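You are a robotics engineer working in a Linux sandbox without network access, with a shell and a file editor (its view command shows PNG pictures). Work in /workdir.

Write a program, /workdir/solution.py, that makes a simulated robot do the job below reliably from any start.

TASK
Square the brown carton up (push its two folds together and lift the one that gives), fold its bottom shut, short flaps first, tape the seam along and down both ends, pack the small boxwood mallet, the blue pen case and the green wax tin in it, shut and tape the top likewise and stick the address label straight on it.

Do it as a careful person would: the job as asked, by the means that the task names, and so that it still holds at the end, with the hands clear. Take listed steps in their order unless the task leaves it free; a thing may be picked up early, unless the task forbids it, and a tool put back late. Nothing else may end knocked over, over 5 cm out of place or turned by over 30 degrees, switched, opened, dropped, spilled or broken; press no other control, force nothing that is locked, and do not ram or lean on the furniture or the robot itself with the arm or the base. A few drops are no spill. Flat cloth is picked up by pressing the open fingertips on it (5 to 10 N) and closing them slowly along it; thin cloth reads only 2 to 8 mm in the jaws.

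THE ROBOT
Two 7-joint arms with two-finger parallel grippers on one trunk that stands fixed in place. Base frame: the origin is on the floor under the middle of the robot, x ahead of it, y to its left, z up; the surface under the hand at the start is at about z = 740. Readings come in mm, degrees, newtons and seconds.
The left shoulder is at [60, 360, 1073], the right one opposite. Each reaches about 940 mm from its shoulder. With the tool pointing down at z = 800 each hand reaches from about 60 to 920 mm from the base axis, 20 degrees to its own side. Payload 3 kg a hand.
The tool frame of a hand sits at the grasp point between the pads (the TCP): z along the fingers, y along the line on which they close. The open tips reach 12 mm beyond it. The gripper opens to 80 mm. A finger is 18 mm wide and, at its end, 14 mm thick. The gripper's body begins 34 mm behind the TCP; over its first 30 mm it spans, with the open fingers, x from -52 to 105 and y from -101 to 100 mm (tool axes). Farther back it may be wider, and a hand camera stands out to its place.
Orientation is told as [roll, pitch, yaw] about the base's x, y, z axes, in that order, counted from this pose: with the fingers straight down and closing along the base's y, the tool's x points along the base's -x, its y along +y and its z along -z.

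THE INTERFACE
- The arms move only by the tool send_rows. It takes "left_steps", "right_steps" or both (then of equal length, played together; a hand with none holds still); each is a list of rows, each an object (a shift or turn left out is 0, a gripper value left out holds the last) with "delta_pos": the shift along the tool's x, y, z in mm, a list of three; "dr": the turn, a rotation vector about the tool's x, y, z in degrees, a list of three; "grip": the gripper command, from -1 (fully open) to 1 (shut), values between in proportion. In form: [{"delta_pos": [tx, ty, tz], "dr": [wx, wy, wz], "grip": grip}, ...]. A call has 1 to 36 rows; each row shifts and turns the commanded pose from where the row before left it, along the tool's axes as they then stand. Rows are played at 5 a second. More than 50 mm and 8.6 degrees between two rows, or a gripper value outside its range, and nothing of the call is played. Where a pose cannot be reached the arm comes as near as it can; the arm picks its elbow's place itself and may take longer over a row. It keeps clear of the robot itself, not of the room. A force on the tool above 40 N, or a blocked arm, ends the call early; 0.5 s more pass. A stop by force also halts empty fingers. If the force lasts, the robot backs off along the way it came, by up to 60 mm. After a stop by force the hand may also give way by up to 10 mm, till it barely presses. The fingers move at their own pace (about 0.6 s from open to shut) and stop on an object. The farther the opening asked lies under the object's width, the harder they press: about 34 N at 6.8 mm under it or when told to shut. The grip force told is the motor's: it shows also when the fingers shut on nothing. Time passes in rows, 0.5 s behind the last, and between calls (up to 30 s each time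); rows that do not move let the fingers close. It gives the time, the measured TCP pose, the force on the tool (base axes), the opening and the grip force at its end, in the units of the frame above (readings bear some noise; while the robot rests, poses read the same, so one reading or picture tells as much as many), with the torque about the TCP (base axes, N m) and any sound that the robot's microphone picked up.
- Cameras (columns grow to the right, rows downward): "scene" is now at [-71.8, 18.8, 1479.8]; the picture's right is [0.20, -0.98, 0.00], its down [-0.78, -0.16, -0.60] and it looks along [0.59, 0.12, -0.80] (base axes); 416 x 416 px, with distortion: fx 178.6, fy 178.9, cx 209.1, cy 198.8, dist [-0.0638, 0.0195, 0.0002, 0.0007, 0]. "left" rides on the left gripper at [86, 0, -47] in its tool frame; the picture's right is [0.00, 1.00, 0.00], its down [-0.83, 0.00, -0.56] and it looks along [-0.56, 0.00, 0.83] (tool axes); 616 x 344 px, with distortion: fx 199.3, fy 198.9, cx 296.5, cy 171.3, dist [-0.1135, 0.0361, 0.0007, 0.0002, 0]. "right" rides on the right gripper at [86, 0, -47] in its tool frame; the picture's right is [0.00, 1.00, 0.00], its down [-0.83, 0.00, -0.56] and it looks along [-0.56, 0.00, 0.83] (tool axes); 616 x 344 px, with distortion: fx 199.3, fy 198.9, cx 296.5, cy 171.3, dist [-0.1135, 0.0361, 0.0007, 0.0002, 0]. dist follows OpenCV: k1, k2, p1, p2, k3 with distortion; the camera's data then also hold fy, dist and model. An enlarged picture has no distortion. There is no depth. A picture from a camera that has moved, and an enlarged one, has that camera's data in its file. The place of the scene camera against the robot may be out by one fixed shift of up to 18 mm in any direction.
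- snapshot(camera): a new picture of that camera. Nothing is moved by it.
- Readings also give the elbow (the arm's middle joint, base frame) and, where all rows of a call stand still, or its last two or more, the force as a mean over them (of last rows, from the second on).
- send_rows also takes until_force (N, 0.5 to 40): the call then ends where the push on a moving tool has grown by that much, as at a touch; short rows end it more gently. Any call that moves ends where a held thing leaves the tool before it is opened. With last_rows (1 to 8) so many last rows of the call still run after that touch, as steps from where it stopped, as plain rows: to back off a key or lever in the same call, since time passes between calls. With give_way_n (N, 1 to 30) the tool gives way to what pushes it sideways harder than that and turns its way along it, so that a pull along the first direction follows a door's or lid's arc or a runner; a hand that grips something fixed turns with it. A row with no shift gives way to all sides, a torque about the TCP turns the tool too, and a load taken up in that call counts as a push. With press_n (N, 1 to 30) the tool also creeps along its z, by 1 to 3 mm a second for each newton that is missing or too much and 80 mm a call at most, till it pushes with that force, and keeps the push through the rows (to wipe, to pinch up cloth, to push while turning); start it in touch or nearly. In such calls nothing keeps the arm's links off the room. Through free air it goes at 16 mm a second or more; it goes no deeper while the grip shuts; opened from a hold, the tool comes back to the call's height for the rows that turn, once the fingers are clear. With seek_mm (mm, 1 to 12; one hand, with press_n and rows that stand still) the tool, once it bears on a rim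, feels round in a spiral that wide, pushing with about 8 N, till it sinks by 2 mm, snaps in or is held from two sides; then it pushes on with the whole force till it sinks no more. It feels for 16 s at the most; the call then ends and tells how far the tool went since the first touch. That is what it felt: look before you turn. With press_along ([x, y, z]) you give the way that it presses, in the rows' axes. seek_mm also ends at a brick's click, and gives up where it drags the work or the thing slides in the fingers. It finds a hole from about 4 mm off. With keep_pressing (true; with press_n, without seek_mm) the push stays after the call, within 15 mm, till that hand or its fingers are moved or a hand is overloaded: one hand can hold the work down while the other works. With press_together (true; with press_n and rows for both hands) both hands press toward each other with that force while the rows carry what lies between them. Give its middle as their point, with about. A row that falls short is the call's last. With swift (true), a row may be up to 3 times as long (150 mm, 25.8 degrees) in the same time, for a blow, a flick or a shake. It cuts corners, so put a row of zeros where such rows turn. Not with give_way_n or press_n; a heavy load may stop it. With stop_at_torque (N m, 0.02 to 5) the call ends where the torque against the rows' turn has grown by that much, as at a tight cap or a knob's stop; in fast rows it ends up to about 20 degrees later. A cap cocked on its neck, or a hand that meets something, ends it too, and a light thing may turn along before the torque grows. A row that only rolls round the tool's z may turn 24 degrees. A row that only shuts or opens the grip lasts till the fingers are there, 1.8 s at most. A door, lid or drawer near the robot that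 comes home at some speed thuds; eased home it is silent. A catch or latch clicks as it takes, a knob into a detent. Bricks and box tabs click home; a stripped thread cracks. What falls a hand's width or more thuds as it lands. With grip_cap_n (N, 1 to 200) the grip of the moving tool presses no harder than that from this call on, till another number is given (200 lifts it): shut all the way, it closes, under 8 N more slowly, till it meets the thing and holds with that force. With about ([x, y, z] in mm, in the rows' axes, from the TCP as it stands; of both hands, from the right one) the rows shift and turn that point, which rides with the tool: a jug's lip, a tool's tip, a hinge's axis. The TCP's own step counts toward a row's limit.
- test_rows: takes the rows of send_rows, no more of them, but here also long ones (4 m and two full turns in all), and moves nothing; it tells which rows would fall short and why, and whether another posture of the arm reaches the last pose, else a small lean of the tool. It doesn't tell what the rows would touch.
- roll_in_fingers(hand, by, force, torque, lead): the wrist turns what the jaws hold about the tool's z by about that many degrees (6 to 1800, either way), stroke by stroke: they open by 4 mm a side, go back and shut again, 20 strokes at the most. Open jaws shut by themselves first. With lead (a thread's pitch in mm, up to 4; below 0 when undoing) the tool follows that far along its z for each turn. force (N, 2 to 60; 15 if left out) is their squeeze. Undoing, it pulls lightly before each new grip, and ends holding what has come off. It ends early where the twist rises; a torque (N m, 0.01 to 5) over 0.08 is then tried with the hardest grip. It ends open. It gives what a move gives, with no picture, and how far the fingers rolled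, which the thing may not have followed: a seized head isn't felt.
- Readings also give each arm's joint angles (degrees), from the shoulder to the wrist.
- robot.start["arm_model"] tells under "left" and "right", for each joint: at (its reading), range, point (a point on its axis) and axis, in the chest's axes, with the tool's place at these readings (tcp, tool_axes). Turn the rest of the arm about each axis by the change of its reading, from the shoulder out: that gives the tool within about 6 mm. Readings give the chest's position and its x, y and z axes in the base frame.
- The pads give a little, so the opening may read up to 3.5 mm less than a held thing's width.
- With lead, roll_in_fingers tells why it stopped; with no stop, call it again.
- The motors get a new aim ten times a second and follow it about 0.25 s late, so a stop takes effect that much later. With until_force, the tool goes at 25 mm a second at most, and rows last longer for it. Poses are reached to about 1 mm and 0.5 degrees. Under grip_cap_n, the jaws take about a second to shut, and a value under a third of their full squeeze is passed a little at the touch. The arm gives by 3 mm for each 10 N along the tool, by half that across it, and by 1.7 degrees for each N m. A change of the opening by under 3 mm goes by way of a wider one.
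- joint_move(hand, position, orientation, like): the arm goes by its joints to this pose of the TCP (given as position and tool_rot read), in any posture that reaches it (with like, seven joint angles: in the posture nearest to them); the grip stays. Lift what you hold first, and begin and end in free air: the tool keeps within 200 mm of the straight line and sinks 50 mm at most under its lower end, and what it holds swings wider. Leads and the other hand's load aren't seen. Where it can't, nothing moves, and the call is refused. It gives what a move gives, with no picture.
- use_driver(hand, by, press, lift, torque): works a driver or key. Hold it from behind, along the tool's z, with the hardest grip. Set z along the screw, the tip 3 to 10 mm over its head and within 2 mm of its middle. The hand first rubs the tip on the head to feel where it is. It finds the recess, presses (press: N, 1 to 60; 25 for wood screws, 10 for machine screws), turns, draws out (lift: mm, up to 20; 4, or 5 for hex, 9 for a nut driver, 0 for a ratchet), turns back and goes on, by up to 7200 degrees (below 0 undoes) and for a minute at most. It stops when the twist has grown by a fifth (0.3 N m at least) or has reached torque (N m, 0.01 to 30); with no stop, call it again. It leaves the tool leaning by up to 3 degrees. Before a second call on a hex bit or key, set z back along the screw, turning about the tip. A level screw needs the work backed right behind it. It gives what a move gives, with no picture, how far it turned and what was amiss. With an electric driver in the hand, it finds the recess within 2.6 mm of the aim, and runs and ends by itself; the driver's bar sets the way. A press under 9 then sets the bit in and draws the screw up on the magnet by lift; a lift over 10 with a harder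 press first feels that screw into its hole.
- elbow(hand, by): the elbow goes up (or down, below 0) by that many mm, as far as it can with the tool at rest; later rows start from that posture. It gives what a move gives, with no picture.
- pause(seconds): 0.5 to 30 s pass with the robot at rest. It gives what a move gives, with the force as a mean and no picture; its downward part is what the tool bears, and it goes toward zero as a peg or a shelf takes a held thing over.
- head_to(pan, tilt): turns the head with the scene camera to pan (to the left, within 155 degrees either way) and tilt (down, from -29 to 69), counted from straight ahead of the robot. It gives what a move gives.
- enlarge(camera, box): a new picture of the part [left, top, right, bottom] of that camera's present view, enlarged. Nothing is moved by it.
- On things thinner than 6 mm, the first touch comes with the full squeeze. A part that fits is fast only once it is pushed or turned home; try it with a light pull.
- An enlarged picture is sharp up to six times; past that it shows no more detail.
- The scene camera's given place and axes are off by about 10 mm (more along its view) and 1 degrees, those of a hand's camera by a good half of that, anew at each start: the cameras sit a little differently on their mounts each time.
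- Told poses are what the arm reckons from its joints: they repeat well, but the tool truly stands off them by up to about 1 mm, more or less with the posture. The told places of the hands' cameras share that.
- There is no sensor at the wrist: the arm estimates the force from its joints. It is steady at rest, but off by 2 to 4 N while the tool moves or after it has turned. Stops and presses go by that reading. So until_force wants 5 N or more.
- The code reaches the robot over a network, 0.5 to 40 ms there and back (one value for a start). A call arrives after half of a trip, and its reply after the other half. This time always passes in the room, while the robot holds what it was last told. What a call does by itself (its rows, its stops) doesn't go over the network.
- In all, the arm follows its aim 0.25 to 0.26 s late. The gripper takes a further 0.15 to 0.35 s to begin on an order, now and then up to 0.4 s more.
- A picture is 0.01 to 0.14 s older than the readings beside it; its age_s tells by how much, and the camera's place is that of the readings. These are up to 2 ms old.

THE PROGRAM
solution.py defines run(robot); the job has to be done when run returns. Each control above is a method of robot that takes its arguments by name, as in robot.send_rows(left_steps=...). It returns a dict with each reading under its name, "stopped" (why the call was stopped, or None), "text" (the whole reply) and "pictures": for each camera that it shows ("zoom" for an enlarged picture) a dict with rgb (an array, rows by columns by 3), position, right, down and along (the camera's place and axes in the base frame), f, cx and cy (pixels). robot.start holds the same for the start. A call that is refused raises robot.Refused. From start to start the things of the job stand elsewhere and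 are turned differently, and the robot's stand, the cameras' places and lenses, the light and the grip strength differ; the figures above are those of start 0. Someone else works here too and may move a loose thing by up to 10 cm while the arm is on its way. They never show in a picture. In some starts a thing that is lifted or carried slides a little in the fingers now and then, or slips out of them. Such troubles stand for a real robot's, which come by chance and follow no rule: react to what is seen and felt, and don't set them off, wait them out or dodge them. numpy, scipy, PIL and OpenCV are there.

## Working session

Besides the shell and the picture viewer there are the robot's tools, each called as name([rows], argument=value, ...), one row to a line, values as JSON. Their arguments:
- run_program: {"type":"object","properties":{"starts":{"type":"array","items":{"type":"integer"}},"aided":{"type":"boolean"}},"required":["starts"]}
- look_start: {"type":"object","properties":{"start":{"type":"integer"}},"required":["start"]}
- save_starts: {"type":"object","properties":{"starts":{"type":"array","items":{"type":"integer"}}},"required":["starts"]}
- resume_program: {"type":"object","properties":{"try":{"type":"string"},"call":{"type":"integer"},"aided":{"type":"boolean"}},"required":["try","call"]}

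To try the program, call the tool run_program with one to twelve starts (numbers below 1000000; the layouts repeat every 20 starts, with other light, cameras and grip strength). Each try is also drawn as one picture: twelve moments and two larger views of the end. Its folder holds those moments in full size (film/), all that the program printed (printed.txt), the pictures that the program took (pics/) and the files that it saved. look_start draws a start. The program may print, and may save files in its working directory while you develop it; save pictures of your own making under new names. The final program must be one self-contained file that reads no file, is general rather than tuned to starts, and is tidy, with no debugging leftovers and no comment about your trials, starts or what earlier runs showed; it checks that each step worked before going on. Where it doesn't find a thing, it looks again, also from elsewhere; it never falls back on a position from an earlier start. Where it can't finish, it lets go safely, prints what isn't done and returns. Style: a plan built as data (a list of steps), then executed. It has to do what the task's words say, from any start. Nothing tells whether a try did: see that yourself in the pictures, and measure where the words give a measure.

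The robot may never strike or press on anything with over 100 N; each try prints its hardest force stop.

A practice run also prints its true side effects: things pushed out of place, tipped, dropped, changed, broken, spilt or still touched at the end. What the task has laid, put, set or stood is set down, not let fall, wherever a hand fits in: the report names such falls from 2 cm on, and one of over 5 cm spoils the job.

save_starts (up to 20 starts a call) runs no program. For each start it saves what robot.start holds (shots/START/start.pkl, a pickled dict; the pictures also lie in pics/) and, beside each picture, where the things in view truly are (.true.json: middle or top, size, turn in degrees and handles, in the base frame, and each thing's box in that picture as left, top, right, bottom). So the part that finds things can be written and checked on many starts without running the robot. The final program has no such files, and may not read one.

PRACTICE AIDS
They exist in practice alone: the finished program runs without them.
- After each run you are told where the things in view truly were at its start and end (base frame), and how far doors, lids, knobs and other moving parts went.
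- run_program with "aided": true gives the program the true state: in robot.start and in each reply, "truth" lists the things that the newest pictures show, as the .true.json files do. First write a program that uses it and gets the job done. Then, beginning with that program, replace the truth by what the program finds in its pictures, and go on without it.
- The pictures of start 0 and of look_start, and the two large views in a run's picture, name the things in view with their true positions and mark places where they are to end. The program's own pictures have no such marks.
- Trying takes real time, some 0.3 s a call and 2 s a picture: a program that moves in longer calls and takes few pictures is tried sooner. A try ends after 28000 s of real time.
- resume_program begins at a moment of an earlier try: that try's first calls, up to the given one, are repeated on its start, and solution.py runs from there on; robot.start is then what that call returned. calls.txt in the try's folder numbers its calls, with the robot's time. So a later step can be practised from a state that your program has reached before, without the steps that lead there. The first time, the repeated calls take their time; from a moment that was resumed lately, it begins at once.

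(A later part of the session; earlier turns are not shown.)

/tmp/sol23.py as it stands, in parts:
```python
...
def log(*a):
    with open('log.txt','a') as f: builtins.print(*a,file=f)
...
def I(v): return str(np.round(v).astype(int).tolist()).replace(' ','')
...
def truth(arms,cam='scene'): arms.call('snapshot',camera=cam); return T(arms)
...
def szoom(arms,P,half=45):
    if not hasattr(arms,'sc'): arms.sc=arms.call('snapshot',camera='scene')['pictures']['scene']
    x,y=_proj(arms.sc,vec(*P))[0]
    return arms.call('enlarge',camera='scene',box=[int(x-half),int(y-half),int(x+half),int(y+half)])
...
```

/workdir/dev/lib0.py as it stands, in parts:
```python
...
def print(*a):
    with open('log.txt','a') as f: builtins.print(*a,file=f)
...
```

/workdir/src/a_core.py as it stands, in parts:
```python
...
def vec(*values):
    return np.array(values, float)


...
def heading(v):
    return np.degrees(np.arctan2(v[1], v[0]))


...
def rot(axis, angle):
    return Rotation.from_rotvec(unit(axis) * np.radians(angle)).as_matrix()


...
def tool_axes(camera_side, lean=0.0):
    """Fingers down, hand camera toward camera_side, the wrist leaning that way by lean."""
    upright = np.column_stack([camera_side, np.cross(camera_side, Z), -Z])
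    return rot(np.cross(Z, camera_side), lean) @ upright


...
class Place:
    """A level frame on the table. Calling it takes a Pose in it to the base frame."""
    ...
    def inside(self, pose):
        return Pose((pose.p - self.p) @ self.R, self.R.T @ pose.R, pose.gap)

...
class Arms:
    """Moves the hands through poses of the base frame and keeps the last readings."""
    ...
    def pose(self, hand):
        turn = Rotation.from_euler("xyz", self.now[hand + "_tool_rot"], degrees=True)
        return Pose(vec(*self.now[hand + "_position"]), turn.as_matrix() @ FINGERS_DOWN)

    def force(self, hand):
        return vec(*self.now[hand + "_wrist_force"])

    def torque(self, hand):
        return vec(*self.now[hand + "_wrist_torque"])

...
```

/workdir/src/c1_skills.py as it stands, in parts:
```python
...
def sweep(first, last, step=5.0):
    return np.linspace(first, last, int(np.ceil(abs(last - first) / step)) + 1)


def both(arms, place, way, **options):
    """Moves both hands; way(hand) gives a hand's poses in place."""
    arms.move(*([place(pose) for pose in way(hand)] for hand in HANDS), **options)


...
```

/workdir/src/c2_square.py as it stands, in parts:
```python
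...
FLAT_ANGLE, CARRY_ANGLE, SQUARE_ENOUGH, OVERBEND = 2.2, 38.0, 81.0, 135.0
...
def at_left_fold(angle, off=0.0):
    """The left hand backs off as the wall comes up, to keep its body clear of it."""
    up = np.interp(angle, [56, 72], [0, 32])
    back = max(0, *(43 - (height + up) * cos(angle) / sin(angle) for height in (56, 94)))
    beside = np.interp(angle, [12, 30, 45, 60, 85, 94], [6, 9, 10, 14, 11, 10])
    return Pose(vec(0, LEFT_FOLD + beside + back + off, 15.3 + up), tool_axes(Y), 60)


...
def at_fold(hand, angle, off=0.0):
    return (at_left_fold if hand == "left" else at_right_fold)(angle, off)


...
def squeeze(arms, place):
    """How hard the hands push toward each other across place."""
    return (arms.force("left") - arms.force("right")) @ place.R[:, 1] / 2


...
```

```bash
cd /workdir; cat dev/dbg.py | cut -c1-220 | head -70; sed -n 260,330p src/a_core.py; grep -n "^def both" -A4 src/*.py; grep -n "^def sweep" -A4 src/*.py
```

```text
# ======== DEV ONLY
import builtins, json
def log(*a):
    with open('log.txt','a') as f: builtins.print(*a,file=f)
_call=Arms.call
def T(arms): return {t['name'].replace('brown carton ',''):t for t in arms.now.get('truth',[])}
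def I(v): return str(np.round(v).astype(int).tolist()).replace(' ','')
def call(self,name,**k):
    import inspect
    r=_call(self,name,**k); self.n=getattr(self,'n',0)+1
    with open('replies.jsonl','a') as f: f.write(json.dumps({'call':name,**{k:v for k,v in r.items() if k not in('pictures','text')},'tail':r['text'].split('head pan, tilt')[-1]},default=str)+'\n')
    if name in('snapshot','enlarge'): return r
    fn=[f.function for f in inspect.stack(0)[1:] if f.function not in('_send','try_move','move','go','shift','grip','both','wait','call')][0]
    l=self.now; t=T(self); s=f"{self.n} {fn[:12]} t{l['clock']:.0f}"
    for h in HANDS:
        if h+'_steps' in k or k.get('hand')==h: s+=f" {h[0]}{I(l[h+'_position'])} F{I(l[h+'_wrist_force'])} g{l[h+'_finger_gap']:.0f}"
        elif np.linalg.norm(l[h+'_wrist_force'])>6: s+=f" {h[0]}F{I(l[h+'_wrist_force'])}"
        q=np.array(l[h+'_joint angles']); m=self.model[h]
        if (h+'_steps' in k and np.minimum(q-m.range[:,0],m.range[:,1]-q).min()<4) or k.get('hand')==h: s+=' q'+I(q)
    old=getattr(self,'seen',{}); new={}
    if 'brown carton' in t: c=t['brown carton']; new['C']=f"{I(c['centre'])}y{c['yaw']:.0f}t{c['tilt']:.0f}"
    for n in sorted(t):
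        if 'now' in t[n] and n not in('back wall','right wall'): new[''.join(w[0] for w in n.split()[:2])]=f":{t[n]['now']:.0f}"
    for h in HANDS:
        held=getattr(self,'held',{}); self.held=held
        if l[h+'_finger_force']>5:
            c=[(np.linalg.norm(t[n]['centre']-self.pose(h).p),n) for n,_ in NAMES.values() if n in t and 'label' not in n]
            if c and min(c)[0]<75:
                n=min(c)[1]; v=(t[n]['centre']-self.pose(h).p)@self.pose(h).R
                if h not in held or np.linalg.norm(v-held[h])>2.5: s+=f" {'IN' if h not in held else 'SLID'}{I(v)}"; held[h]=v
        else: held.pop(h,None)
    s+=''.join(f' {a}{b}' for a,b in new.items() if old.get(a)!=b); self.seen={**old,**new}
    tail=[x for x in r['text'].split('head pan, tilt')[-1].split('\n')[1:] if not x.startswith('stops so far')]
    log(s,' / '.join(tail)[:200])
    return r
Arms.call=call
_init=Arms.__init__
def init(self,robot):
    if 'arm_model' not in robot.start: robot.start['arm_model']=ARM_MODEL
    _init(self,robot)
Arms.__init__=init
def truth(arms,cam='scene'): arms.call('snapshot',camera=cam); return T(arms)
def true_box(arms):
    t=truth(arms); c=t['brown carton']; yaw=wrap(c['yaw'],180)
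    if 'inside' in t: return Place(*t['inside']['top'][:2],yaw)
    p=Place(*c['centre'][:2],c['yaw']).moved(y=-86.6 if c['centre'][2]<830 else 86.6); return Place(p.x,p.y,yaw)
def _proj(c,P):
    P=np.atleast_2d(P)-c['position']; x=P@c['right']/(P@c['along']); y=P@c['down']/(P@c['along'])
    if 'dist' in c:
        k1,k2,p1,p2,k3=c['dist']; r2=x*x+y*y; g=1+k1*r2+k2*r2*r2
        x,y=x*g,y*g
    return np.c_[c['cx']+c['f']*x,c['cy']+c.get('fy',c['f'])*y]
def szoom(arms,P,half=45):
    if not hasattr(arms,'sc'): arms.sc=arms.call('snapshot',camera='scene')['pictures']['scene']
    x,y=_proj(arms.sc,vec(*P))[0]
    return arms.call('enlarge',camera='scene',box=[int(x-half),int(y-half),int(x+half),int(y+half)])
def true_things(arms,cam='scene'):
    t=truth(arms,cam); out={}
    for k,n,d in(('pen case','blue pen case',0),('tin','green wax tin',0),('mallet','small boxwood mallet',90),('feeder','address label',90),('gun','blue tape gun',0)):
        if n in t: out[k]=Place(*t[n]['centre'][:2],t[n]['yaw']+d)
    return out
def show(arms,cam='scene'):
    t=truth(arms,cam)
    log('   ',*[f"{n.split()[-1]}{I(v['centre'])}y{v['yaw']:.0f}t{v['tilt']:.0f}" for n,v in t.items() if 'tilt' in v])
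def cam_pose(target,along,dist,down):
    a=unit(along); r=unit(np.cross(down,a)); d=np.cross(a,r)
    R=Rotation.from_matrix(np.c_[r,d,a]@np.c_[vec(0,1,0),vec(-.829,0,-.559),vec(-.559,0,.829)].T).as_matrix()
    return Pose(vec(*target)-a*dist-R@vec(86,0,-47),R)
        return len(rows)

    def _send(self, rows, options):
        steps = {hand: [] for hand in rows[0]}
        for row in rows:
            for hand, pose in row.items():
                last, self.aim[hand] = self.aim[hand], pose.with_gap(None)
                steps[hand].append({"delta_pos": (last.R.T @ (pose.p - last.p)).tolist(),
                                    "dr": turn_between(last.R, pose.R).tolist()})
                if pose.gap is not None:
                    steps[hand][-1]["grip"] = float(np.clip(1 - pose.gap / 40, -1, 1))
                if pose.gap:
                    self.holding.discard(hand)
        stopped = self.call("send_rows", **{hand + "_steps": s for hand, s in steps.items()}, **options)["stopped"]
        for hand in HANDS:
            miss = np.linalg.norm(self.pose(hand).p - self.aim[hand].p)
            short = hand in steps and miss > 8 + 0.5 * np.linalg.norm(self.force(hand))
            if stopped or short:
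                self.aim[hand] = self.pose(hand)
            if short and not stopped:
                return f"the {hand} hand fell {miss:.0f} mm short"
        return stopped

    def move(self, left=None, right=None, **options):
        stopped = self.try_move(left, right, **options)
        if stopped:
            raise Failed(stopped)

    def go(self, hand, way, **options):
        self.move(**{hand: way}, **options)

    def shift(self, hand, by, **options):
        self.go(hand, self.aim[hand].plus(by), **options)

    def grip(self, hand, gap):
        self.go(hand, self.aim[hand].with_gap(gap))

    def grasp(self, hand, *widths):
        self.grip(hand, 0)
        self.holding.add(hand)
        self.check_hold(hand, *widths)

    def check_hold(self, hand, *widths):
        if all(abs(self.gap(hand) - width) > 6 for width in widths):
            self.holding.discard(hand)
            raise Failed(f"the {hand} fingers hold {self.gap(hand):.0f} mm instead of {widths[0]:.0f}")

    def swing(self, hand, goal, like=None):
        """Goes to goal by the joints, through free air. Returns whether the arm could."""
        angles = Rotation.from_matrix(goal.R @ FINGERS_DOWN).as_euler("xyz", degrees=True)
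        like = self.model[hand].best_posture([goal])[1] if like is None else like
        try:
            stopped = self.call("joint_move", hand=hand, position=goal.p.tolist(), orientation=angles.tolist(),
                                like=like.tolist())["stopped"]
        except self.robot.Refused:
            return False
        self.aim[hand] = self.pose(hand)
        if stopped:
            raise Failed(stopped)
        return True

    def turn_wrist(self, hand, goal):
        """Turns the last joint to where goal needs it; its stop rules out some of the short ways round."""
        model, joints = self.model[hand], self.joints(hand)
        needed = model.best_posture([goal])[1]
        turned = model.with_wrist(joints, needed[6])
        if abs(turned[6] - joints[6]) > 45:
            self.swing(hand, Pose(self.aim[hand].p, model.forward(turned)[0].R), turned)
        if abs(turned[6] - needed[6]) > 3:   # rows that run into the stop would throw the elbow out
            self.swing(hand, goal, needed)

src/c1_skills.py:38:def both(arms, place, way, **options):
src/c1_skills.py-39-    """Moves both hands; way(hand) gives a hand's poses in place."""
src/c1_skills.py-40-    arms.move(*([place(pose) for pose in way(hand)] for hand in HANDS), **options)
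src/c1_skills.py-41-
src/c1_skills.py-42-
src/c1_skills.py:34:def sweep(first, last, step=5.0):
src/c1_skills.py-35-    return np.linspace(first, last, int(np.ceil(abs(last - first) / step)) + 1)
src/c1_skills.py-36-
src/c1_skills.py-37-
src/c1_skills.py-38-def both(arms, place, way, **options):
```

```bash
cd /workdir; cat > dev/x_sq0.py <<'E'

def get_lying(arms):
    P = arms.aim['left']; L = at_left_fold(38)
    yaw = heading(P.R @ L.R.T @ X)
    d = arms.aim['left'].p - arms.aim['right'].p
    yaw = heading(d) - 90
    p = P.p - rot(Z,yaw) @ L.p
    return Place(p[0], p[1], yaw)
def tell(arms, lying, a, pic=True):
    s=f"{a:.1f} L{I(arms.force('left')@lying.R)} R{I(arms.force('right')@lying.R)} T{np.round(arms.torque('right')@lying.R,2).tolist()}"
    if pic:
        t=truth(arms)
        w=t.get('left wall',{}).get('now')
        b=t.get('back wall')
        if b:
            c=(vec(*b['centre'])-lying.p)@lying.R
            fold=c+vec(0,-120,0)
            P=lying.inside(arms.pose('right'))
            tilt=P.R@tool_axes(-Y).T
            s+=f" wall {w} back {b['now']} {np.round(c,1).tolist()} fold-in-hand {np.round((fold-P.p)@tilt,1).tolist()}"
        if 'brown carton' in t:
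            c=t['brown carton']; s+=f" C{np.round((vec(*c['centre'])-lying.p)@lying.R,1).tolist()} y{c['yaw']-lying.yaw:.1f} t{c['tilt']}"
    print(s)
E
cat > /tmp/x.py <<'E'
def run(robot):
    arms=Arms(robot); lying=get_lying(arms); print(lying.x,lying.y,lying.yaw)
    tell(arms,lying,38)
    both(arms, lying, lambda hand: [at_fold(hand, a) for a in sweep(38, 73, 3)], turn=4, dwell=2)
    for a in (76,79,82,*sweep(84,94,0.7)):
        try: both(arms, lying, lambda hand: [at_fold(hand, a)], turn=4, dwell=2)
        except Failed as e:
            print(e); tell(arms,lying,a); szoom(arms,arms.pose('right').p,25); return
        tell(arms,lying,a)
        if 85<a<88: szoom(arms,arms.pose('right').p,25)
E
dev/mk dev/x_sq0.py /tmp/x.py
```

```text
(no output)
```

resume_program(try="096_start100", call=78, aided=true)

```text
start 100: the program ran to its end; ended at 134 s after 19 calls; force stops 1, the hardest at 40 N; side effects: order box right is still touched; order box back is still touched; order box left is still touched; picture: runs/098_start100/film.png
truly, at the start (base frame, mm): brown carton middle [410.0, -5.0, 742.0], turned -90.0 degrees; small boxwood mallet middle [299.0, 252.0, 765.0], turned 0.0 degrees; brown carton inside top [365.0, -5.0, 828.0], turned -90.0 degrees; blue pen case middle [463.0, 255.0, 752.0], turned -88.0 degrees; green wax tin middle [385.0, 210.0, 752.0], turned -90.0 degrees; address label middle [570.0, 235.0, 815.0], turned -90.0 degrees; brown carton left top flap middle [500.0, 30.0, 749.0], turned to 0.0 degrees (shut 90.0, open 0.0); brown carton front top flap middle [504.0, -5.0, 742.0], turned to 0.0 degrees (shut 90.0, open 0.0); label feeder middle [596.0, 235.0, 777.0], turned -90.0 degrees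; brown carton back top flap middle [504.0, -175.0, 752.0], turned to 0.0 degrees (shut 90.0, open 0.0); brown carton left wall middle [410.0, 30.0, 749.0], turned to 2.0 degrees (shut 90.0, open 0.0); brown carton back wall middle [410.0, -175.0, 752.0], turned to 178.0 degrees (shut 90.0, open 0.0); leaflet middle [809.0, -290.0, 873.0], turned -90.0 degrees; brown carton left bottom flap middle [320.0, 30.0, 749.0], turned to 0.0 degrees (shut 90.0, open 0.0); brown carton front bottom flap middle [316.0, -5.0, 742.0], turned to 0.0 degrees (shut 90.0, open 0.0); brown carton back bottom flap middle [316.0, -175.0, 752.0], turned to 0.0 degrees (shut 90.0, open 0.0)
truly, at the end (base frame, mm): brown carton middle [471.0, -61.0, 742.0], turned -90.0 degrees; small boxwood mallet middle [299.0, 252.0, 765.0], turned 0.0 degrees; brown carton inside top [427.0, -61.0, 828.0], turned -90.0 degrees; blue pen case middle [461.0, 314.0, 752.0], turned -88.0 degrees; green wax tin middle [385.0, 210.0, 752.0], turned -90.0 degrees; address label middle [570.0, 235.0, 815.0], turned -90.0 degrees; brown carton left wall middle [471.0, 46.0, 828.0], turned to 80.1 degrees (shut 90.0, open 0.0); brown carton right wall middle [472.0, -197.0, 827.0], turned to 80.1 degrees (shut 90.0, open 0.0); brown carton left top flap middle [561.0, 47.0, 828.0], turned to 0.0 degrees (shut 90.0, open 0.0); brown carton left bottom flap middle [381.0, 46.0, 828.0], turned to 0.0 degrees (shut 90.0, open 0.0); brown carton back wall middle [472.0, -90.0, 913.0], turned to 99.9 degrees (shut 90.0, open 0.0); brown carton right top flap middle [562.0, -197.0, 827.0], turned to -0.0 degrees (shut 90.0, open 0.0); brown carton right bottom flap middle [382.0, -197.0, 827.0], turned to -0.0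 degrees (shut 90.0, open 0.0); brown carton back top flap middle [565.0, -90.0, 913.0], turned to 0.0 degrees (shut 90.0, open 0.0); brown carton back bottom flap middle [378.0, -90.0, 913.0], turned to 0.0 degrees (shut 90.0, open 0.0); brown carton front top flap middle [565.0, -61.0, 742.0], turned to 0.2 degrees (shut 90.0, open 0.0)
truly, parts that move: brown carton left top flap turns from 90 (shut) to 0 (open) degrees: 0 at the start, 0 to 0 on the way, 0 at the end; brown carton front top flap turns from 90 (shut) to 0 (open) degrees: 0 at the start, 0 to 0.2 on the way, 0.2 at the end; brown carton back top flap turns from 90 (shut) to 0 (open) degrees: 0 at the start, 0 to 0 on the way, 0 at the end; brown carton left wall turns from 90 (shut) to 0 (open) degrees: 2 at the start, 2 to 80.6 on the way, 80.1 at the end; brown carton back wall turns from 90 (shut) to 0 (open) degrees: 178 at the start, 99.4 to 178 on the way, 99.9 at the end; brown carton left bottom flap turns from 90 (shut) to 0 (open) degrees: 0 at the start, 0 to 0 on the way, 0 at the end; brown carton front bottom flap turns from 90 (shut) to 0 (open) degrees: 0 at the start, 0 to 0.1 on the way, 0.1 at the end; brown carton back bottom flap turns from 90 (shut) to 0 (open) degrees: 0 at the start, 0 to 0 on the way, 0 at the end
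470.43122190943706 -157.53289994491738 0.11516724090289188
38.0 L[0,7,-2] R[0,-3,3] T[-0.48, 0.17, 0.23] wall 35.4 back 144.7 [-0.5, -54.5, 104.0] fold-in-hand [-0.6, 9.0, -9.9] C[-0.3, 83.5, 2.0] y-90.1 t0
76.0 L[3,10,2] R[-2,-10,10] T[-0.18, -0.06, 0.39] wall 71.2 back 108.8 [-0.4, 39.5, 166.0] fold-in-hand [-0.9, 8.0, -10.2] C[-0.2, 94.5, 2.0] y-90.1 t0
79.0 L[1,8,3] R[-1,-9,12] T[-0.17, 0.13, 0.33] wall 74.5 back 105.5 [-0.3, 49.5, 169.0] fold-in-hand [-0.9, 9.2, -10.0] C[-0.2, 94.5, 2.0] y-90.1 t0
82.0 L[1,11,5] R[-2,-11,11] T[-0.22, 0.12, 0.39] wall 77.4 back 102.6 [-0.3, 57.5, 171.0] fold-in-hand [-0.9, 8.9, -10.2] C[-0.2, 94.5, 2.0] y-90.1 t0
84.0 L[1,11,6] R[-2,-11,14] T[-0.2, 0.15, 0.24] wall 79.5 back 100.6 [-0.3, 63.5, 173.0] fold-in-hand [-1.4, 9.1, -9.6] C[-0.2, 94.5, 2.0] y-90.1 t0
84.7 L[1,13,5] R[-4,-12,21] T[-0.19, 0.11, 0.23] wall 80.1 back 99.9 [-0.3, 65.5, 173.0] fold-in-hand [-1.2, 9.1, -9.8] C[-0.2, 94.5, 2.0] y-90.1 t0
85.3 L[2,11,7] R[-6,-13,28] T[-0.16, 0.16, 0.25] wall 80.6 back 99.4 [0.7, 66.5, 173.0] fold-in-hand [-0.6, 8.5, -9.9] C[-0.2, 94.5, 2.0] y-90.1 t0
stopped in row 3 (right hand): the force on the tool passed its limit at 40 N (the readings are from after the stop); the commanded pose is now the measured one
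86.0 L[2,5,1] R[1,-3,1] T[-0.34, 0.05, 0.22] wall 80.1 back 99.9 [1.7, 67.5, 173.0] fold-in-hand [-0.8, 9.0, -10.1] C[0.8, 96.5, 2.0] y-90.1 t0
```

```bash
cd /workdir; cat >> dev/x_sq0.py <<'E'
def get_flat(arms):
    P = arms.aim['left']; L = at_left_fold(FLAT_ANGLE,12)
    d = arms.aim['left'].p - arms.aim['right'].p
    yaw = heading(d) - 90
    p = P.p - rot(Z,yaw) @ L.p
    return Place(p[0], p[1], yaw)
def trace(robot):
    arms=Arms(robot); flat=get_flat(arms); angle=FLAT_ANGLE
    free, press = squeeze(arms, flat), 0.0
    angles = sweep(angle + 2.4, max(angle + 4, CARRY_ANGLE), 1.5)
    both(arms, flat, lambda hand: [at_fold(hand, angle), at_fold(hand, angles[0])], step=2, dwell=2)
    while angle < 6 and press < 15 and squeeze(arms, flat) - free < 24:
        press += 1.5
        both(arms, flat, lambda hand: [at_fold(hand, angles[0], -press)], dwell=2)
    print('press',press); tell(arms,flat,angles[0])
    for k in range(0,len(angles),3):
        both(arms, flat, lambda hand: [at_fold(hand, a, np.interp(a, [6, 14], [-press, 0])) for a in angles[k:k+3]], dwell=2)
        tell(arms,flat,angles[k:k+3][-1])
    A=[*sweep(38,82,3)[1:],*sweep(84,94,0.7)]
    for k in range(0,len(A),2):
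        try: both(arms, flat, lambda hand: [at_fold(hand, a) for a in A[k:k+2]], turn=4, dwell=2)
        except Failed as e:
            print(e); return
        tell(arms,flat,A[k:k+2][-1])
E
echo "run=trace" > /tmp/x.py; dev/mk dev/x_sq0.py /tmp/x.py
```

```text
(no output)
```

resume_program(try="096_start101", call=52, aided=true)

```text
start 101: the program ran to its end; ended at 104 s after 56 calls; force stops 0; side effects: order box back is still touched; order box left is still touched; order box right is still touched; picture: runs/099_start101/film.png
truly, at the start (base frame, mm): small boxwood mallet middle [490.0, 254.0, 765.0], turned -1.0 degrees; brown carton inside top [514.0, 1.0, 828.0], turned -95.0 degrees; blue pen case middle [696.0, 211.0, 752.0], turned -95.0 degrees; green wax tin middle [611.0, 173.0, 752.0], turned -71.0 degrees; address label middle [826.0, 132.0, 815.0], turned -80.0 degrees; brown carton back wall middle [543.0, -173.0, 752.0], turned to 178.0 degrees (shut 90.0, open 0.0); brown carton back top flap middle [637.0, -181.0, 752.0], turned to 0.0 degrees (shut 90.0, open 0.0); brown carton back bottom flap middle [450.0, -164.0, 752.0], turned to 0.0 degrees (shut 90.0, open 0.0); brown carton front top flap middle [652.0, -12.0, 742.0], turned to 0.0 degrees (shut 90.0, open 0.0); brown carton left wall middle [561.0, 32.0, 749.0], turned to 2.0 degrees (shut 90.0, open 0.0); brown carton front bottom flap middle [465.0, 5.0, 742.0], turned to 0.0 degrees (shut 90.0, open 0.0); brown carton left top flap middle [651.0, 24.0, 749.0], turned to 0.0 degrees (shut 90.0, open 0.0); brown carton left bottom flap middle [472.0, 40.0, 749.0], turned to 0.0 degrees (shut 90.0, open 0.0); blue tape gun middle [710.0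, -427.0, 769.0], turned 10.0 degrees
truly, at the end (base frame, mm): brown carton middle [563.0, -91.0, 742.0], turned -100.0 degrees; small boxwood mallet middle [490.0, 254.0, 765.0], turned -1.0 degrees; brown carton inside top [519.0, -83.0, 829.0], turned -100.0 degrees; blue pen case middle [696.0, 211.0, 752.0], turned -95.0 degrees; green wax tin middle [611.0, 173.0, 752.0], turned -71.0 degrees; address label middle [826.0, 132.0, 815.0], turned -80.0 degrees; brown carton right wall middle [544.0, -202.0, 830.0], turned to 95.7 degrees (shut 90.0, open 0.0); brown carton left wall middle [586.0, 38.0, 828.0], turned to 95.7 degrees (shut 90.0, open 0.0); brown carton right top flap middle [632.0, -218.0, 829.0], turned to -0.0 degrees (shut 90.0, open 0.0); brown carton right bottom flap middle [455.0, -186.0, 830.0], turned to 0.0 degrees (shut 90.0, open 0.0); brown carton left bottom flap middle [497.0, 54.0, 828.0], turned to 0.0 degrees (shut 90.0, open 0.0); brown carton left top flap middle [675.0, 22.0, 828.0], turned to 0.0 degrees (shut 90.0, open 0.0); brown carton back wall middle [567.0, -73.0, 915.0], turned to 84.3 degrees (shut 90.0, open 0.0); brown carton back top flap middle [659.0, -90.0, 915.0], turned to 0.0 degrees (shut 90.0, open 0.0); brown carton back bottom flap middle [474.0, -57.0, 915.0], turned to 0.0 degrees (shut 90.0, open 0.0); brown carton front bottom flap middle [471.0, -75.0, 743.0], turned to 0.1 degrees (shut 90.0, open 0.0)
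truly, parts that move: brown carton back wall turns from 90 (shut) to 0 (open) degrees: 178 at the start, 81.7 to 178 on the way, 84.3 at the end; brown carton back top flap turns from 90 (shut) to 0 (open) degrees: 0 at the start, 0 to 0 on the way, 0 at the end; brown carton back bottom flap turns from 90 (shut) to 0 (open) degrees: 0 at the start, 0 to 0 on the way, 0 at the end; brown carton front top flap turns from 90 (shut) to 0 (open) degrees: 0 at the start, 0 to 0.1 on the way, 0.1 at the end; brown carton left wall turns from 90 (shut) to 0 (open) degrees: 2 at the start, 2 to 98.3 on the way, 95.7 at the end; brown carton front bottom flap turns from 90 (shut) to 0 (open) degrees: 0 at the start, 0 to 0.1 on the way, 0.1 at the end; brown carton left top flap turns from 90 (shut) to 0 (open) degrees: 0 at the start, 0 to 0 on the way, 0 at the end; brown carton left bottom flap turns from 90 (shut) to 0 (open) degrees: 0 at the start, 0 to 0 on the way, 0 at the end
 150.1 [-0.5, -58.8, 95.0] fold-in-hand [-0.9, 9.8, -7.5]
38.0 L[1,5,5] R[1,-2,1] T[-0.59, 0.05, 0.37] wall 36.1 back 143.9 [0.1, -50.6, 107.0] fold-in-hand [-0.3, 10.2, -6.0]
43.9 L[1,5,5] R[-1,-1,-1] T[-0.72, -0.3, 0.45] wall 42.8 back 137.2 [-0.9, -38.6, 121.0] fold-in-hand [-1.4, 10.9, -5.5]
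49.7 L[1,4,3] R[1,-3,2] T[-0.4, -0.01, 0.33] wall 48.5 back 131.5 [-0.2, -25.2, 133.0] fold-in-hand [-0.5, 11.4, -5.6] C[0.1, 86.4, 2.0] y-90.3 t0
55.6 L[0,2,7] R[1,-2,-1] T[-0.47, 0.02, 0.26] wall 51.9 back 128.1 [-0.4, -12.1, 141.0] fold-in-hand [-0.5, 10.7, -7.4] C[0.3, 91.5, 3.0] y-90.3 t1
61.5 L[1,6,3] R[-1,-2,0] T[-0.65, -0.29, 0.56] wall 57.6 back 122.4 [0.1, 3.2, 151.0] fold-in-hand [-0.5, 11.3, -7.1] C[0.1, 92.5, 3.0] y-90.3 t1
67.3 L[1,6,2] R[-1,-2,0] T[-0.5, -0.12, 0.51] wall 64.6 back 115.4 [-0.6, 19.3, 159.0] fold-in-hand [-0.9, 11.5, -6.5] C[0.3, 91.5, 2.0] y-90.3 t0
73.2 L[0,5,2] R[0,-4,3] T[-0.49, -0.29, 0.32] wall 70.5 back 109.6 [0.6, 35.8, 166.0] fold-in-hand [-0.5, 12.3, -6.1] C[0.3, 91.5, 2.0] y-90.3 t0
79.1 L[0,5,8] R[1,-5,1] T[-0.44, -0.09, 0.43] wall 76.3 back 103.7 [0.9, 52.0, 171.0] fold-in-hand [-0.5, 12.2, -5.5] C[0.3, 91.5, 2.0] y-90.3 t0
84.0 L[0,3,6] R[-1,-3,0] T[-0.45, -0.35, 0.42] wall 74.7 back 105.3 [0.0, 63.0, 183.0] fold-in-hand [-1.5, 10.7, 4.8] C[1.1, 92.6, 12.0] y-90.3 t5
85.3 L[0,3,6] R[0,-3,1] T[-0.51, -0.38, 0.44] wall 74.1 back 105.9 [0.7, 65.2, 187.0] fold-in-hand [-0.4, 10.6, 15.5] C[1.1, 92.6, 15.0] y-90.3 t6
86.7 L[1,3,3] R[-1,-3,2] T[-0.65, -0.17, 0.24] wall 74.5 back 105.5 [0.0, 69.1, 188.0] fold-in-hand [-0.9, 11.9, 22.0] C[-0.1, 93.5, 16.0] y-90.3 t7
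88.0 L[1,5,4] R[1,-4,0] T[-0.67, -0.12, 0.31] wall 77.5 back 102.5 [0.2, 74.2, 185.0] fold-in-hand [-0.6, 14.4, 25.2] C[0.7, 94.6, 13.0] y-90.3 t5
89.3 L[2,6,3] R[-1,-4,1] T[-0.54, -0.32, 0.35] wall 81.0 back 99.1 [0.5, 78.3, 182.0] fold-in-hand [-0.7, 14.2, 28.0] C[0.7, 94.6, 9.0] y-90.3 t4
90.7 L[3,5,5] R[-1,-2,1] T[-0.35, -0.36, 0.65] wall 87.6 back 92.4 [0.1, 86.4, 179.0] fold-in-hand [-0.8, 15.6, 32.4] C[-0.2, 88.4, 5.0] y-90.3 t2
92.0 L[2,5,3] R[-1,-1,-1] T[-0.66, -0.14, 0.58] wall 93.3 back 86.7 [-0.1, 93.5, 177.0] fold-in-hand [-0.9, 16.3, 33.7] C[0.1, 80.3, 4.0] y-90.3 t1
93.3 L[2,6,2] R[0,-1,0] T[-0.49, 0.14, 0.44] wall 98.3 back 81.7 [-0.1, 99.5, 175.0] fold-in-hand [-0.6, 16.8, 33.0] C[0.3, 73.2, 4.0] y-90.3 t1
94.0 L[1,4,3] R[-1,-1,-1] T[-0.33, -0.1, 0.49] wall 95.7 back 84.3 [0.2, 97.6, 175.0] fold-in-hand [-0.3, 13.3, 28.7] C[-0.7, 79.1, 2.0] y-90.3 t0
```

```bash
cd /workdir; head -10 runs/099_start101/printed.txt | cut -c1-150; grep -n "^CARD\|CARD =" src/*.py | head -3; grep -n "CARD," src/*.py | head -2
python3 - <<'E'
# wall angle after the lift and the carry in earlier aided runs
import glob,json,re
for d in sorted(glob.glob('runs/0[6-9]*_start*')):
    try: L=open(d+'/log.txt').read().splitlines()
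    except: continue
    o=[l for l in L if ' open_flat ' in l]
    b=[l for l in L if ' overbend ' in l]
    if len(o)>3 and b: print(d[5:], len(o), re.findall(r'F\[[^\]]*\]',o[-2]), re.findall(r'F\[[^\]]*\]',o[-1]), re.findall(r'F\[[^\]]*\]',b[0]), 'STOP' if 'stopped' in b[0] else '')
E
```

```text
press 9.0
4.6 L[0,25,7] R[-1,-25,0] T[-0.66, -0.22, 0.68] wall 4.2 back 175.8 [0.5, -82.9, 18.0] fold-in-hand [-0.2, 8.7, -4.9]
7.5 L[-1,22,7] R[0,-19,0] T[-0.75, -0.26, 0.46] wall 7.2 back 172.8 [0.4, -82.0, 27.0] fold-in-hand [-0.2, 8.9, -4.9]
11.9 L[1,13,6] R[0,-10,-1] T[-0.66, -0.33, 0.4] wall 11.4 back 168.7 [0.2, -81.0, 39.0] fold-in-hand [-0.7, 8.4, -4.9]
16.2 L[1,7,5] R[-1,-4,-1] T[-0.64, -0.37, 0.51] wall 11.4 back 168.6 [0.0, -80.0, 48.0] fold-in-hand [-0.9, 8.4, -8.3]
20.6 L[0,8,6] R[0,-7,-1] T[-0.74, -0.01, 0.45] wall 11.4 back 168.6 [-0.5, -77.0, 56.0] fold-in-hand [-0.8, 8.6, -12.2]
24.9 L[1,9,6] R[-2,-5,0] T[-0.9, -0.18, 0.51] wall 12.7 back 167.3 [-0.2, -72.9, 66.0] fold-in-hand [-0.5, 9.1, -14.5]
29.3 L[1,8,5] R[0,-2,0] T[-0.66, -0.07, 0.61] wall 22.3 back 157.7 [-0.4, -65.9, 82.0] fold-in-hand [-0.5, 10.1, -9.9]
33.6 L[1,6,5] R[1,-1,-1] T[-0.8, -0.09, 0.31] wall 29.9 back 150.1 [-0.5, -58.8, 95.0] fold-in-hand [-0.9, 9.8, -7.5]
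38.0 L[1,5,5] R[1,-2,1] T[-0.59, 0.05, 0.37] wall 36.1 back 143.9 [0.1, -50.6, 107.0] fold-in-hand [-0.3, 10.2, -6.0]
src/c1_skills.py:6:CARD, FLAP = 3.5, 85.0
src/c1_skills.py:6:CARD, FLAP = 3.5, 85.0
078_start10 26 ['F[1,4,8]', 'F[0,-4,-2]'] ['F[1,2,1]', 'F[0,0,-2]'] ['F[2,7,1]', 'F[-1,-7,-2]'] 
078_start11 8 ['F[0,6,3]', 'F[2,-8,1]'] ['F[2,3,0]', 'F[2,-6,1]'] ['F[1,6,3]', 'F[3,-9,1]'] 
078_start12 10 ['F[-2,6,-9]', 'F[0,-4,-2]'] ['F[-3,4,-9]', 'F[0,-1,-1]'] ['F[-4,6,-6]', 'F[0,-5,1]'] 
078_start15 16 ['F[-2,2,7]', 'F[3,-2,5]'] ['F[-2,5,0]', 'F[2,-1,6]'] ['F[0,2,2]', 'F[1,-5,7]'] 
078_start17 8 ['F[1,5,-2]', 'F[4,0,0]'] ['F[1,5,-1]', 'F[2,2,-1]'] ['F[2,6,1]', 'F[3,-1,-1]'] 
078_start19 11 ['F[4,7,2]', 'F[-4,-3,0]'] ['F[4,4,1]', 'F[-4,-1,0]'] ['F[4,6,1]', 'F[-5,-3,5]'] 
078_start3 10 ['F[0,8,-1]', 'F[0,-5,1]'] ['F[0,6,-1]', 'F[-1,-3,2]'] ['F[2,8,-2]', 'F[-2,-6,7]'] 
078_start4 10 ['F[-2,4,1]', 'F[0,-4,3]'] ['F[-2,4,0]', 'F[0,-5,3]'] ['F[-1,5,2]', 'F[-1,-7,6]'] 
078_start6 19 ['F[0,0,2]', 'F[0,-4,3]'] ['F[0,3,2]', 'F[-1,-3,1]'] ['F[1,4,-1]', 'F[0,-7,2]'] 
078_start9 11 ['F[2,7,2]', 'F[0,-4,3]'] ['F[1,5,2]', 'F[2,-1,3]'] ['F[1,8,2]', 'F[0,-4,8]'] 
083_start20 9 ['F[-1,6,-1]', 'F[4,-7,1]'] ['F[1,5,-2]', 'F[2,-3,0]'] ['F[3,6,0]', 'F[1,-7,4]'] 
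083_start21 9 ['F[3,13,0]', 'F[-1,-5,4]'] ['F[1,12,-1]', 'F[1,-2,3]'] ['F[1,15,0]', 'F[0,-5,1]'] 
083_start22 9 ['F[4,0,0]', 'F[2,-7,-1]'] ['F[2,-1,-1]', 'F[1,-4,1]'] ['F[3,1,0]', 'F[1,-7,4]'] 
083_start25 11 ['F[-1,3,-3]', 'F[1,-5,1]'] ['F[-2,3,-3]', 'F[1,-3,2]'] ['F[0,2,-3]', 'F[0,-6,6]'] 
083_start27 10 ['F[2,3,-2]', 'F[-1,-3,0]'] ['F[2,4,-3]', 'F[-1,-3,0]'] ['F[2,4,2]', 'F[-1,-4,2]'] 
083_start28 10 ['F[1,6,2]', 'F[-2,-3,1]'] ['F[1,5,0]', 'F[0,0,0]'] ['F[1,7,0]', 'F[-1,-3,4]'] 
083_start29 10 ['F[0,6,2]', 'F[-2,-9,-2]'] ['F[-1,6,3]', 'F[-1,-9,-1]'] ['F[0,7,1]', 'F[1,-11,-2]'] 
083_start31 8 ['F[-2,5,-2]', 'F[0,-6,-1]'] ['F[-1,4,-3]', 'F[-2,-5,1]'] ['F[0,6,0]', 'F[0,-8,-1]'] 
083_start33 10 ['F[1,6,0]', 'F[3,-3,2]'] ['F[1,5,-2]', 'F[1,-4,3]'] ['F[1,7,0]', 'F[2,-7,4]'] 
083_start34 10 ['F[1,5,-1]', 'F[-4,-5,4]'] ['F[0,5,-2]', 'F[0,-3,3]'] ['F[0,5,-3]', 'F[-1,-5,1]'] 
083_start36 10 ['F[2,4,-1]', 'F[-2,-4,0]'] ['F[2,5,-2]', 'F[-2,-2,1]'] ['F[1,4,-1]', 'F[-2,-5,4]'] 
083_start38 10 ['F[1,5,-2]', 'F[-3,-6,-2]'] ['F[0,4,-1]', 'F[-1,-4,-3]'] ['F[1,6,1]', 'F[1,-6,-1]'] 
086_start20 9 ['F[0,6,-2]', 'F[3,-6,0]'] ['F[1,4,-1]', 'F[2,-2,1]'] ['F[2,7,-1]', 'F[2,-7,4]'] 
086_start21 11 ['F[2,12,0]', 'F[-1,-4,3]'] ['F[2,11,2]', 'F[-1,-3,3]'] ['F[2,10,1]', 'F[0,-4,4]'] 
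086_start23 9 ['F[-4,8,0]', 'F[-2,-5,0]'] ['F[-4,9,0]', 'F[-2,-5,0]'] ['F[-4,9,1]', 'F[-3,-5,4]'] 
086_start24 10 ['F[0,5,-6]', 'F[2,-4,0]'] ['F[1,6,-5]', 'F[4,-4,0]'] ['F[0,6,-3]', 'F[3,-5,4]'] 
086_start25 10 ['F[-2,4,-4]', 'F[0,-5,1]'] ['F[-3,3,-5]', 'F[0,-3,1]'] ['F[-2,4,-4]', 'F[0,-5,4]'] 
086_start26 28 ['F[1,3,7]', 'F[1,-3,-2]'] ['F[1,3,-1]', 'F[-1,-2,-2]'] ['F[0,-1,0]', 'F[0,-2,-1]'] 
086_start27 9 ['F[1,7,2]', 'F[0,-3,1]'] ['F[1,6,1]', 'F[2,-2,2]'] ['F[0,7,5]', 'F[1,-4,4]'] 
086_start30 11 ['F[-2,6,-3]', 'F[-3,-5,0]'] ['F[-2,4,-4]', 'F[-3,-5,2]'] ['F[-1,6,0]', 'F[-3,-5,5]'] 
086_start32 10 ['F[-5,10,0]', 'F[-2,-6,-2]'] ['F[-7,9,0]', 'F[-2,-5,-3]'] ['F[-7,10,1]', 'F[0,-8,0]'] 
086_start35 8 ['F[-1,7,-2]', 'F[1,-7,4]'] ['F[-2,8,0]', 'F[0,-4,3]'] ['F[-2,6,0]', 'F[1,-8,2]'] 
086_start37 9 ['F[1,4,0]', 'F[2,-7,1]'] ['F[2,2,-3]', 'F[0,-3,2]'] ['F[1,6,-1]', 'F[1,-8,4]'] 
086_start39 10 ['F[-2,0,0]', 'F[-2,-5,-1]'] ['F[-1,4,0]', 'F[-2,-2,0]'] ['F[-1,2,0]', 'F[-3,-5,2]'] 
091_start42 9 ['F[2,11,-2]', 'F[-2,-4,0]'] ['F[3,10,-4]', 'F[1,-2,0]'] ['F[4,12,-1]', 'F[1,-3,2]'] 
091_start43 9 ['F[-4,8,-1]', 'F[2,-10,1]'] ['F[-1,5,-2]', 'F[0,-6,1]'] ['F[-2,7,1]', 'F[1,-9,2]'] 
091_start46 15 ['F[0,1,5]', 'F[-1,-4,-1]'] ['F[-1,3,0]', 'F[-2,-1,-2]'] ['F[0,-1,0]', 'F[-2,-3,0]'] STOP
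091_start47 9 ['F[1,2,0]', 'F[0,-4,5]'] ['F[0,2,-1]', 'F[1,-2,8]'] ['F[2,3,0]', 'F[1,-3,8]'] 
091_start48 9 ['F[-3,8,0]', 'F[0,-5,6]'] ['F[-2,7,-3]', 'F[0,-2,5]'] ['F[1,8,0]', 'F[0,-5,9]'] 
091_start49 11 ['F[-2,5,-1]', 'F[-1,-2,1]'] ['F[0,4,-1]', 'F[-1,-1,2]'] ['F[-2,5,-2]', 'F[-1,-2,6]'] 
091_start51 9 ['F[1,9,-1]', 'F[-2,-7,-1]'] ['F[-1,11,-4]', 'F[-4,-4,1]'] ['F[0,8,0]', 'F[-3,-9,2]'] 
091_start53 8 ['F[0,6,1]', 'F[2,-12,1]'] ['F[-1,5,0]', 'F[4,-8,2]'] ['F[0,6,2]', 'F[4,-11,2]'] 
091_start54 11 ['F[1,3,2]', 'F[1,-5,-2]'] ['F[-1,3,1]', 'F[1,-7,-1]'] ['F[0,5,1]', 'F[1,-8,3]'] 
091_start56 10 ['F[0,2,0]', 'F[-3,-4,1]'] ['F[0,4,-1]', 'F[-4,-2,1]'] ['F[0,3,2]', 'F[-5,-7,7]'] 
091_start57 17 ['F[1,-6,6]', 'F[2,0,4]'] ['F[3,-6,2]', 'F[3,0,4]'] ['F[3,3,2]', 'F[1,-8,3]'] 
091_start58 10 ['F[1,8,-2]', 'F[-1,-9,-5]'] ['F[2,6,-2]', 'F[-1,-6,-7]'] ['F[2,8,-2]', 'F[-2,-11,-5]'] 
093_start60 10 ['F[-1,5,-1]', 'F[1,-2,1]'] ['F[0,6,0]', 'F[0,0,0]'] ['F[0,4,1]', 'F[-1,-1,2]'] 
093_start61 10 ['F[0,10,2]', 'F[-4,-5,-1]'] ['F[0,9,4]', 'F[-4,-3,-1]'] ['F[-1,9,2]', 'F[-4,-3,-3]'] 
093_start63 9 ['F[0,4,5]', 'F[-2,-4,4]'] ['F[0,4,2]', 'F[-2,-3,3]'] ['F[-1,5,5]', 'F[1,-3,2]'] 
093_start64 11 ['F[0,5,0]', 'F[-2,-6,0]'] ['F[-1,5,0]', 'F[-2,-5,2]'] ['F[0,6,2]', 'F[-1,-3,1]'] 
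093_start65 10 ['F[-5,6,5]', 'F[-2,-4,2]'] ['F[-5,8,5]', 'F[-3,-4,1]'] ['F[-3,6,6]', 'F[-2,-5,0]'] 
093_start66 10 ['F[0,3,-2]', 'F[1,-4,-5]'] ['F[-1,3,1]', 'F[0,0,-4]'] ['F[2,3,-2]', 'F[1,-2,-4]'] 
093_start68 9 ['F[0,4,-1]', 'F[0,-6,2]'] ['F[0,6,-1]', 'F[-2,-5,4]'] ['F[-2,5,0]', 'F[0,-4,1]'] 
093_start70 10 ['F[2,6,-3]', 'F[-5,-4,1]'] ['F[3,5,-5]', 'F[-2,-2,-1]'] ['F[0,2,-3]', 'F[-2,-2,-2]'] 
093_start72 9 ['F[-7,8,-6]', 'F[-3,-4,-3]'] ['F[-8,9,-7]', 'F[-4,-2,-1]'] ['F[-7,8,-6]', 'F[-3,-6,-2]'] 
093_start75 9 ['F[1,4,-1]', 'F[0,-5,1]'] ['F[2,5,-1]', 'F[2,-4,-1]'] ['F[0,3,-1]', 'F[2,-4,0]'] 
093_start77 9 ['F[-3,6,1]', 'F[2,-4,-1]'] ['F[-2,4,0]', 'F[1,-4,-2]'] ['F[-1,5,2]', 'F[1,-5,-2]'] 
093_start79 10 ['F[-2,1,-2]', 'F[4,-2,-1]'] ['F[-2,0,-5]', 'F[4,-1,2]'] ['F[-2,0,-3]', 'F[3,-2,0]'] 
```

```bash
cd /workdir; grep -l "tips up" runs/*/printed.txt | head; for f in $(grep -l "tips up" runs/*/printed.txt | head -4); do d=$(dirname $f); echo == $d; grep -E " open_flat |FAIL|tips" $d/log.txt | cut -c1-170 | head -16; done; echo; for d in 078_start10 086_start26 091_start57; do echo == $d; cat runs/$d/printed.txt | cut -c1-200;  grep -E " open_flat |FAIL|tips" runs/$d/log.txt | cut -c1-150 | sed -n 8,14p; done
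```

```text
== 078_start10
Trouble in 'square the carton up': stopped in row 21 (right hand): the force on the tool passed its limit at 47 N (the readings are from after the stop); the commanded pose is now the measured one
Trouble in 'square the carton up': stopped in row 7 (left hand): the force on the tool passed its limit at 40 N (the readings are from after the stop); the commanded pose is now the measured one
Trouble in 'square the carton up': the carton does not stay square
Trouble in 'square the carton up': the carton does not stay square
Trouble in 'stand the carton on its top': it is no longer where it was seen
Trouble in 'stand the carton on its top': it is no longer where it was seen
75 open_flat t98 l[626,74,756] F[8,24,3] g60 r[485,-328,763] F[-8,-24,-2] g60 C[582,-46,742]y-109t0 
76 open_flat t104 l[625,75,755] F[3,6,1] g60 r[496,-300,854] F[-1,-7,-1] g60 C[581,-48,742]y-109t0 lw:37 
77 open_flat t106 l[552,85,755] F[2,7,1] g60 r[551,-310,855] F[0,-6,0] g60 C[549,-45,742]y-90t0 lw:38 
FAIL square the carton up Failed('stopped in row 21 (right hand): the force on the tool passed its limit at 47 N (the readings are from after the stop
90 open_flat t140 l[536,186,804] F[3,0,2] g60 r[549,-238,882] F[-1,0,-4] g60 stopped in row 7 (left hand): the force on the tool passed its limit at 4
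FAIL square the carton up Failed('stopped in row 7 (left hand): the force on the tool passed its limit at 40 N (the readings are from after the stop);
101 open_flat t159 l[531,187,775] F[0,0,1] g60 r[550,-235,869] F[-1,0,-4] g60 
== 086_start26
Trouble in 'make room': stopped in row 7 (left hand): the held thing left the tool; the commanded pose is now the measured one
Trouble in 'make room': stopped in row 7 (left hand): the held thing left the tool; the commanded pose is now the measured one
Trouble in 'square the carton up': the carton does not stay square
Trouble in 'square the carton up': stopped in row 28 (right hand): the force on the tool passed its limit at 42 N (the readings are from after the stop); the commanded pose is now the measured one
Trouble in 'tape the bottom': the gun has slid in the fingers
Looking again, as stopped (left hand): the held thing left the tool; the commanded pose is now the measured one
Trouble in 'pack the pen case': the left fingers hold 0 mm instead of 40
Trouble in 'stick the label on': it is no longer where it was seen
Trouble in 'stick the label on': the label does not lie straight on the carton
138 open_flat t192 l[469,102,755] F[-2,17,3] g60 r[474,-324,764] F[1,-16,-1] g60 C[471,-26,742]y-90t0 
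139 open_flat t193 l[469,103,755] F[-2,20,3] g60 r[475,-323,765] F[2,-20,-1] g60 C[471,-25,742]y-90t0 
140 open_flat t194 l[469,103,755] F[-1,23,4] g60 r[474,-323,765] F[2,-26,-1] g60 
141 open_flat t195 l[469,103,755] F[-1,28,5] g60 r[475,-323,765] F[1,-28,-1] g60 
142 open_flat t201 l[469,105,755] F[2,1,0] g60 r[473,-292,855] F[1,-3,-2] g60 C[471,-26,742]y-89t0 lw:2 
143 open_flat t202 l[490,77,755] F[0,3,-1] g60 r[491,-322,855] F[-1,-1,-2] g60 C[481,-52,742]y-92t0 
FAIL square the carton up Failed('the carton does not stay square') ['square_up:1825']
== 091_start57
Trouble in 'square the carton up': the carton does not stay square
Trouble in 'square the carton up': stopped in row 2 (left hand): the force on the tool passed its limit at 40 N (the readings are from after the stop); the commanded pose is now the measured one
Trouble in 'square the carton up': stopped in row 3 (left hand): the force on the tool passed its limit at 53 N (the readings are from after the stop); the commanded pose is now the measured one
Trouble in 'square the carton up': stopped in row 3 (left hand): the force on the tool passed its limit at 50 N (the readings are from after the stop); the commanded pose is now the measured one
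Trouble in 'square the carton up': stopped in row 8 (left hand): the force on the tool passed its limit at 40 N (the readings are from after the stop); the commanded pose is now the measured one
Trouble in 'square the carton up': stopped in row 8 (left hand): the force on the tool passed its limit at 40 N (the readings are from after the stop); the commanded pose is now the measured one
Not done: square the carton up; stand the carton on its top; spread the long bottom flaps; fold the short bottom flaps; fold the long bottom flaps; tape the bottom; turn the carton upright; spread the
79 open_flat t116 l[410,36,754] F[1,-1,2] g60 r[409,-359,854] F[2,-3,6] g60 C[408,-94,742]y-90t0 
FAIL square the carton up Failed('the carton does not stay square') ['square_up:1838']
113 open_flat t196 l[404,287,821] F[2,-4,4] g60 r[403,-127,898] F[3,0,4] g60 
115 open_flat t201 l[403,287,776] F[1,-4,6] g60 r[402,-128,878] F[2,0,4] g60 stopped in row 2 (left hand): the force on the tool passed its limit at 4
FAIL square the carton up Failed('stopped in row 2 (left hand): the force on the tool passed its limit at 40 N (the readings are from after the stop);
127 open_flat t225 l[403,287,821] F[2,-4,4] g60 r[403,-129,897] F[1,0,4] g60 
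129 open_flat t230 l[402,286,776] F[0,-6,10] g60 r[403,-130,877] F[2,0,4] g60 
```

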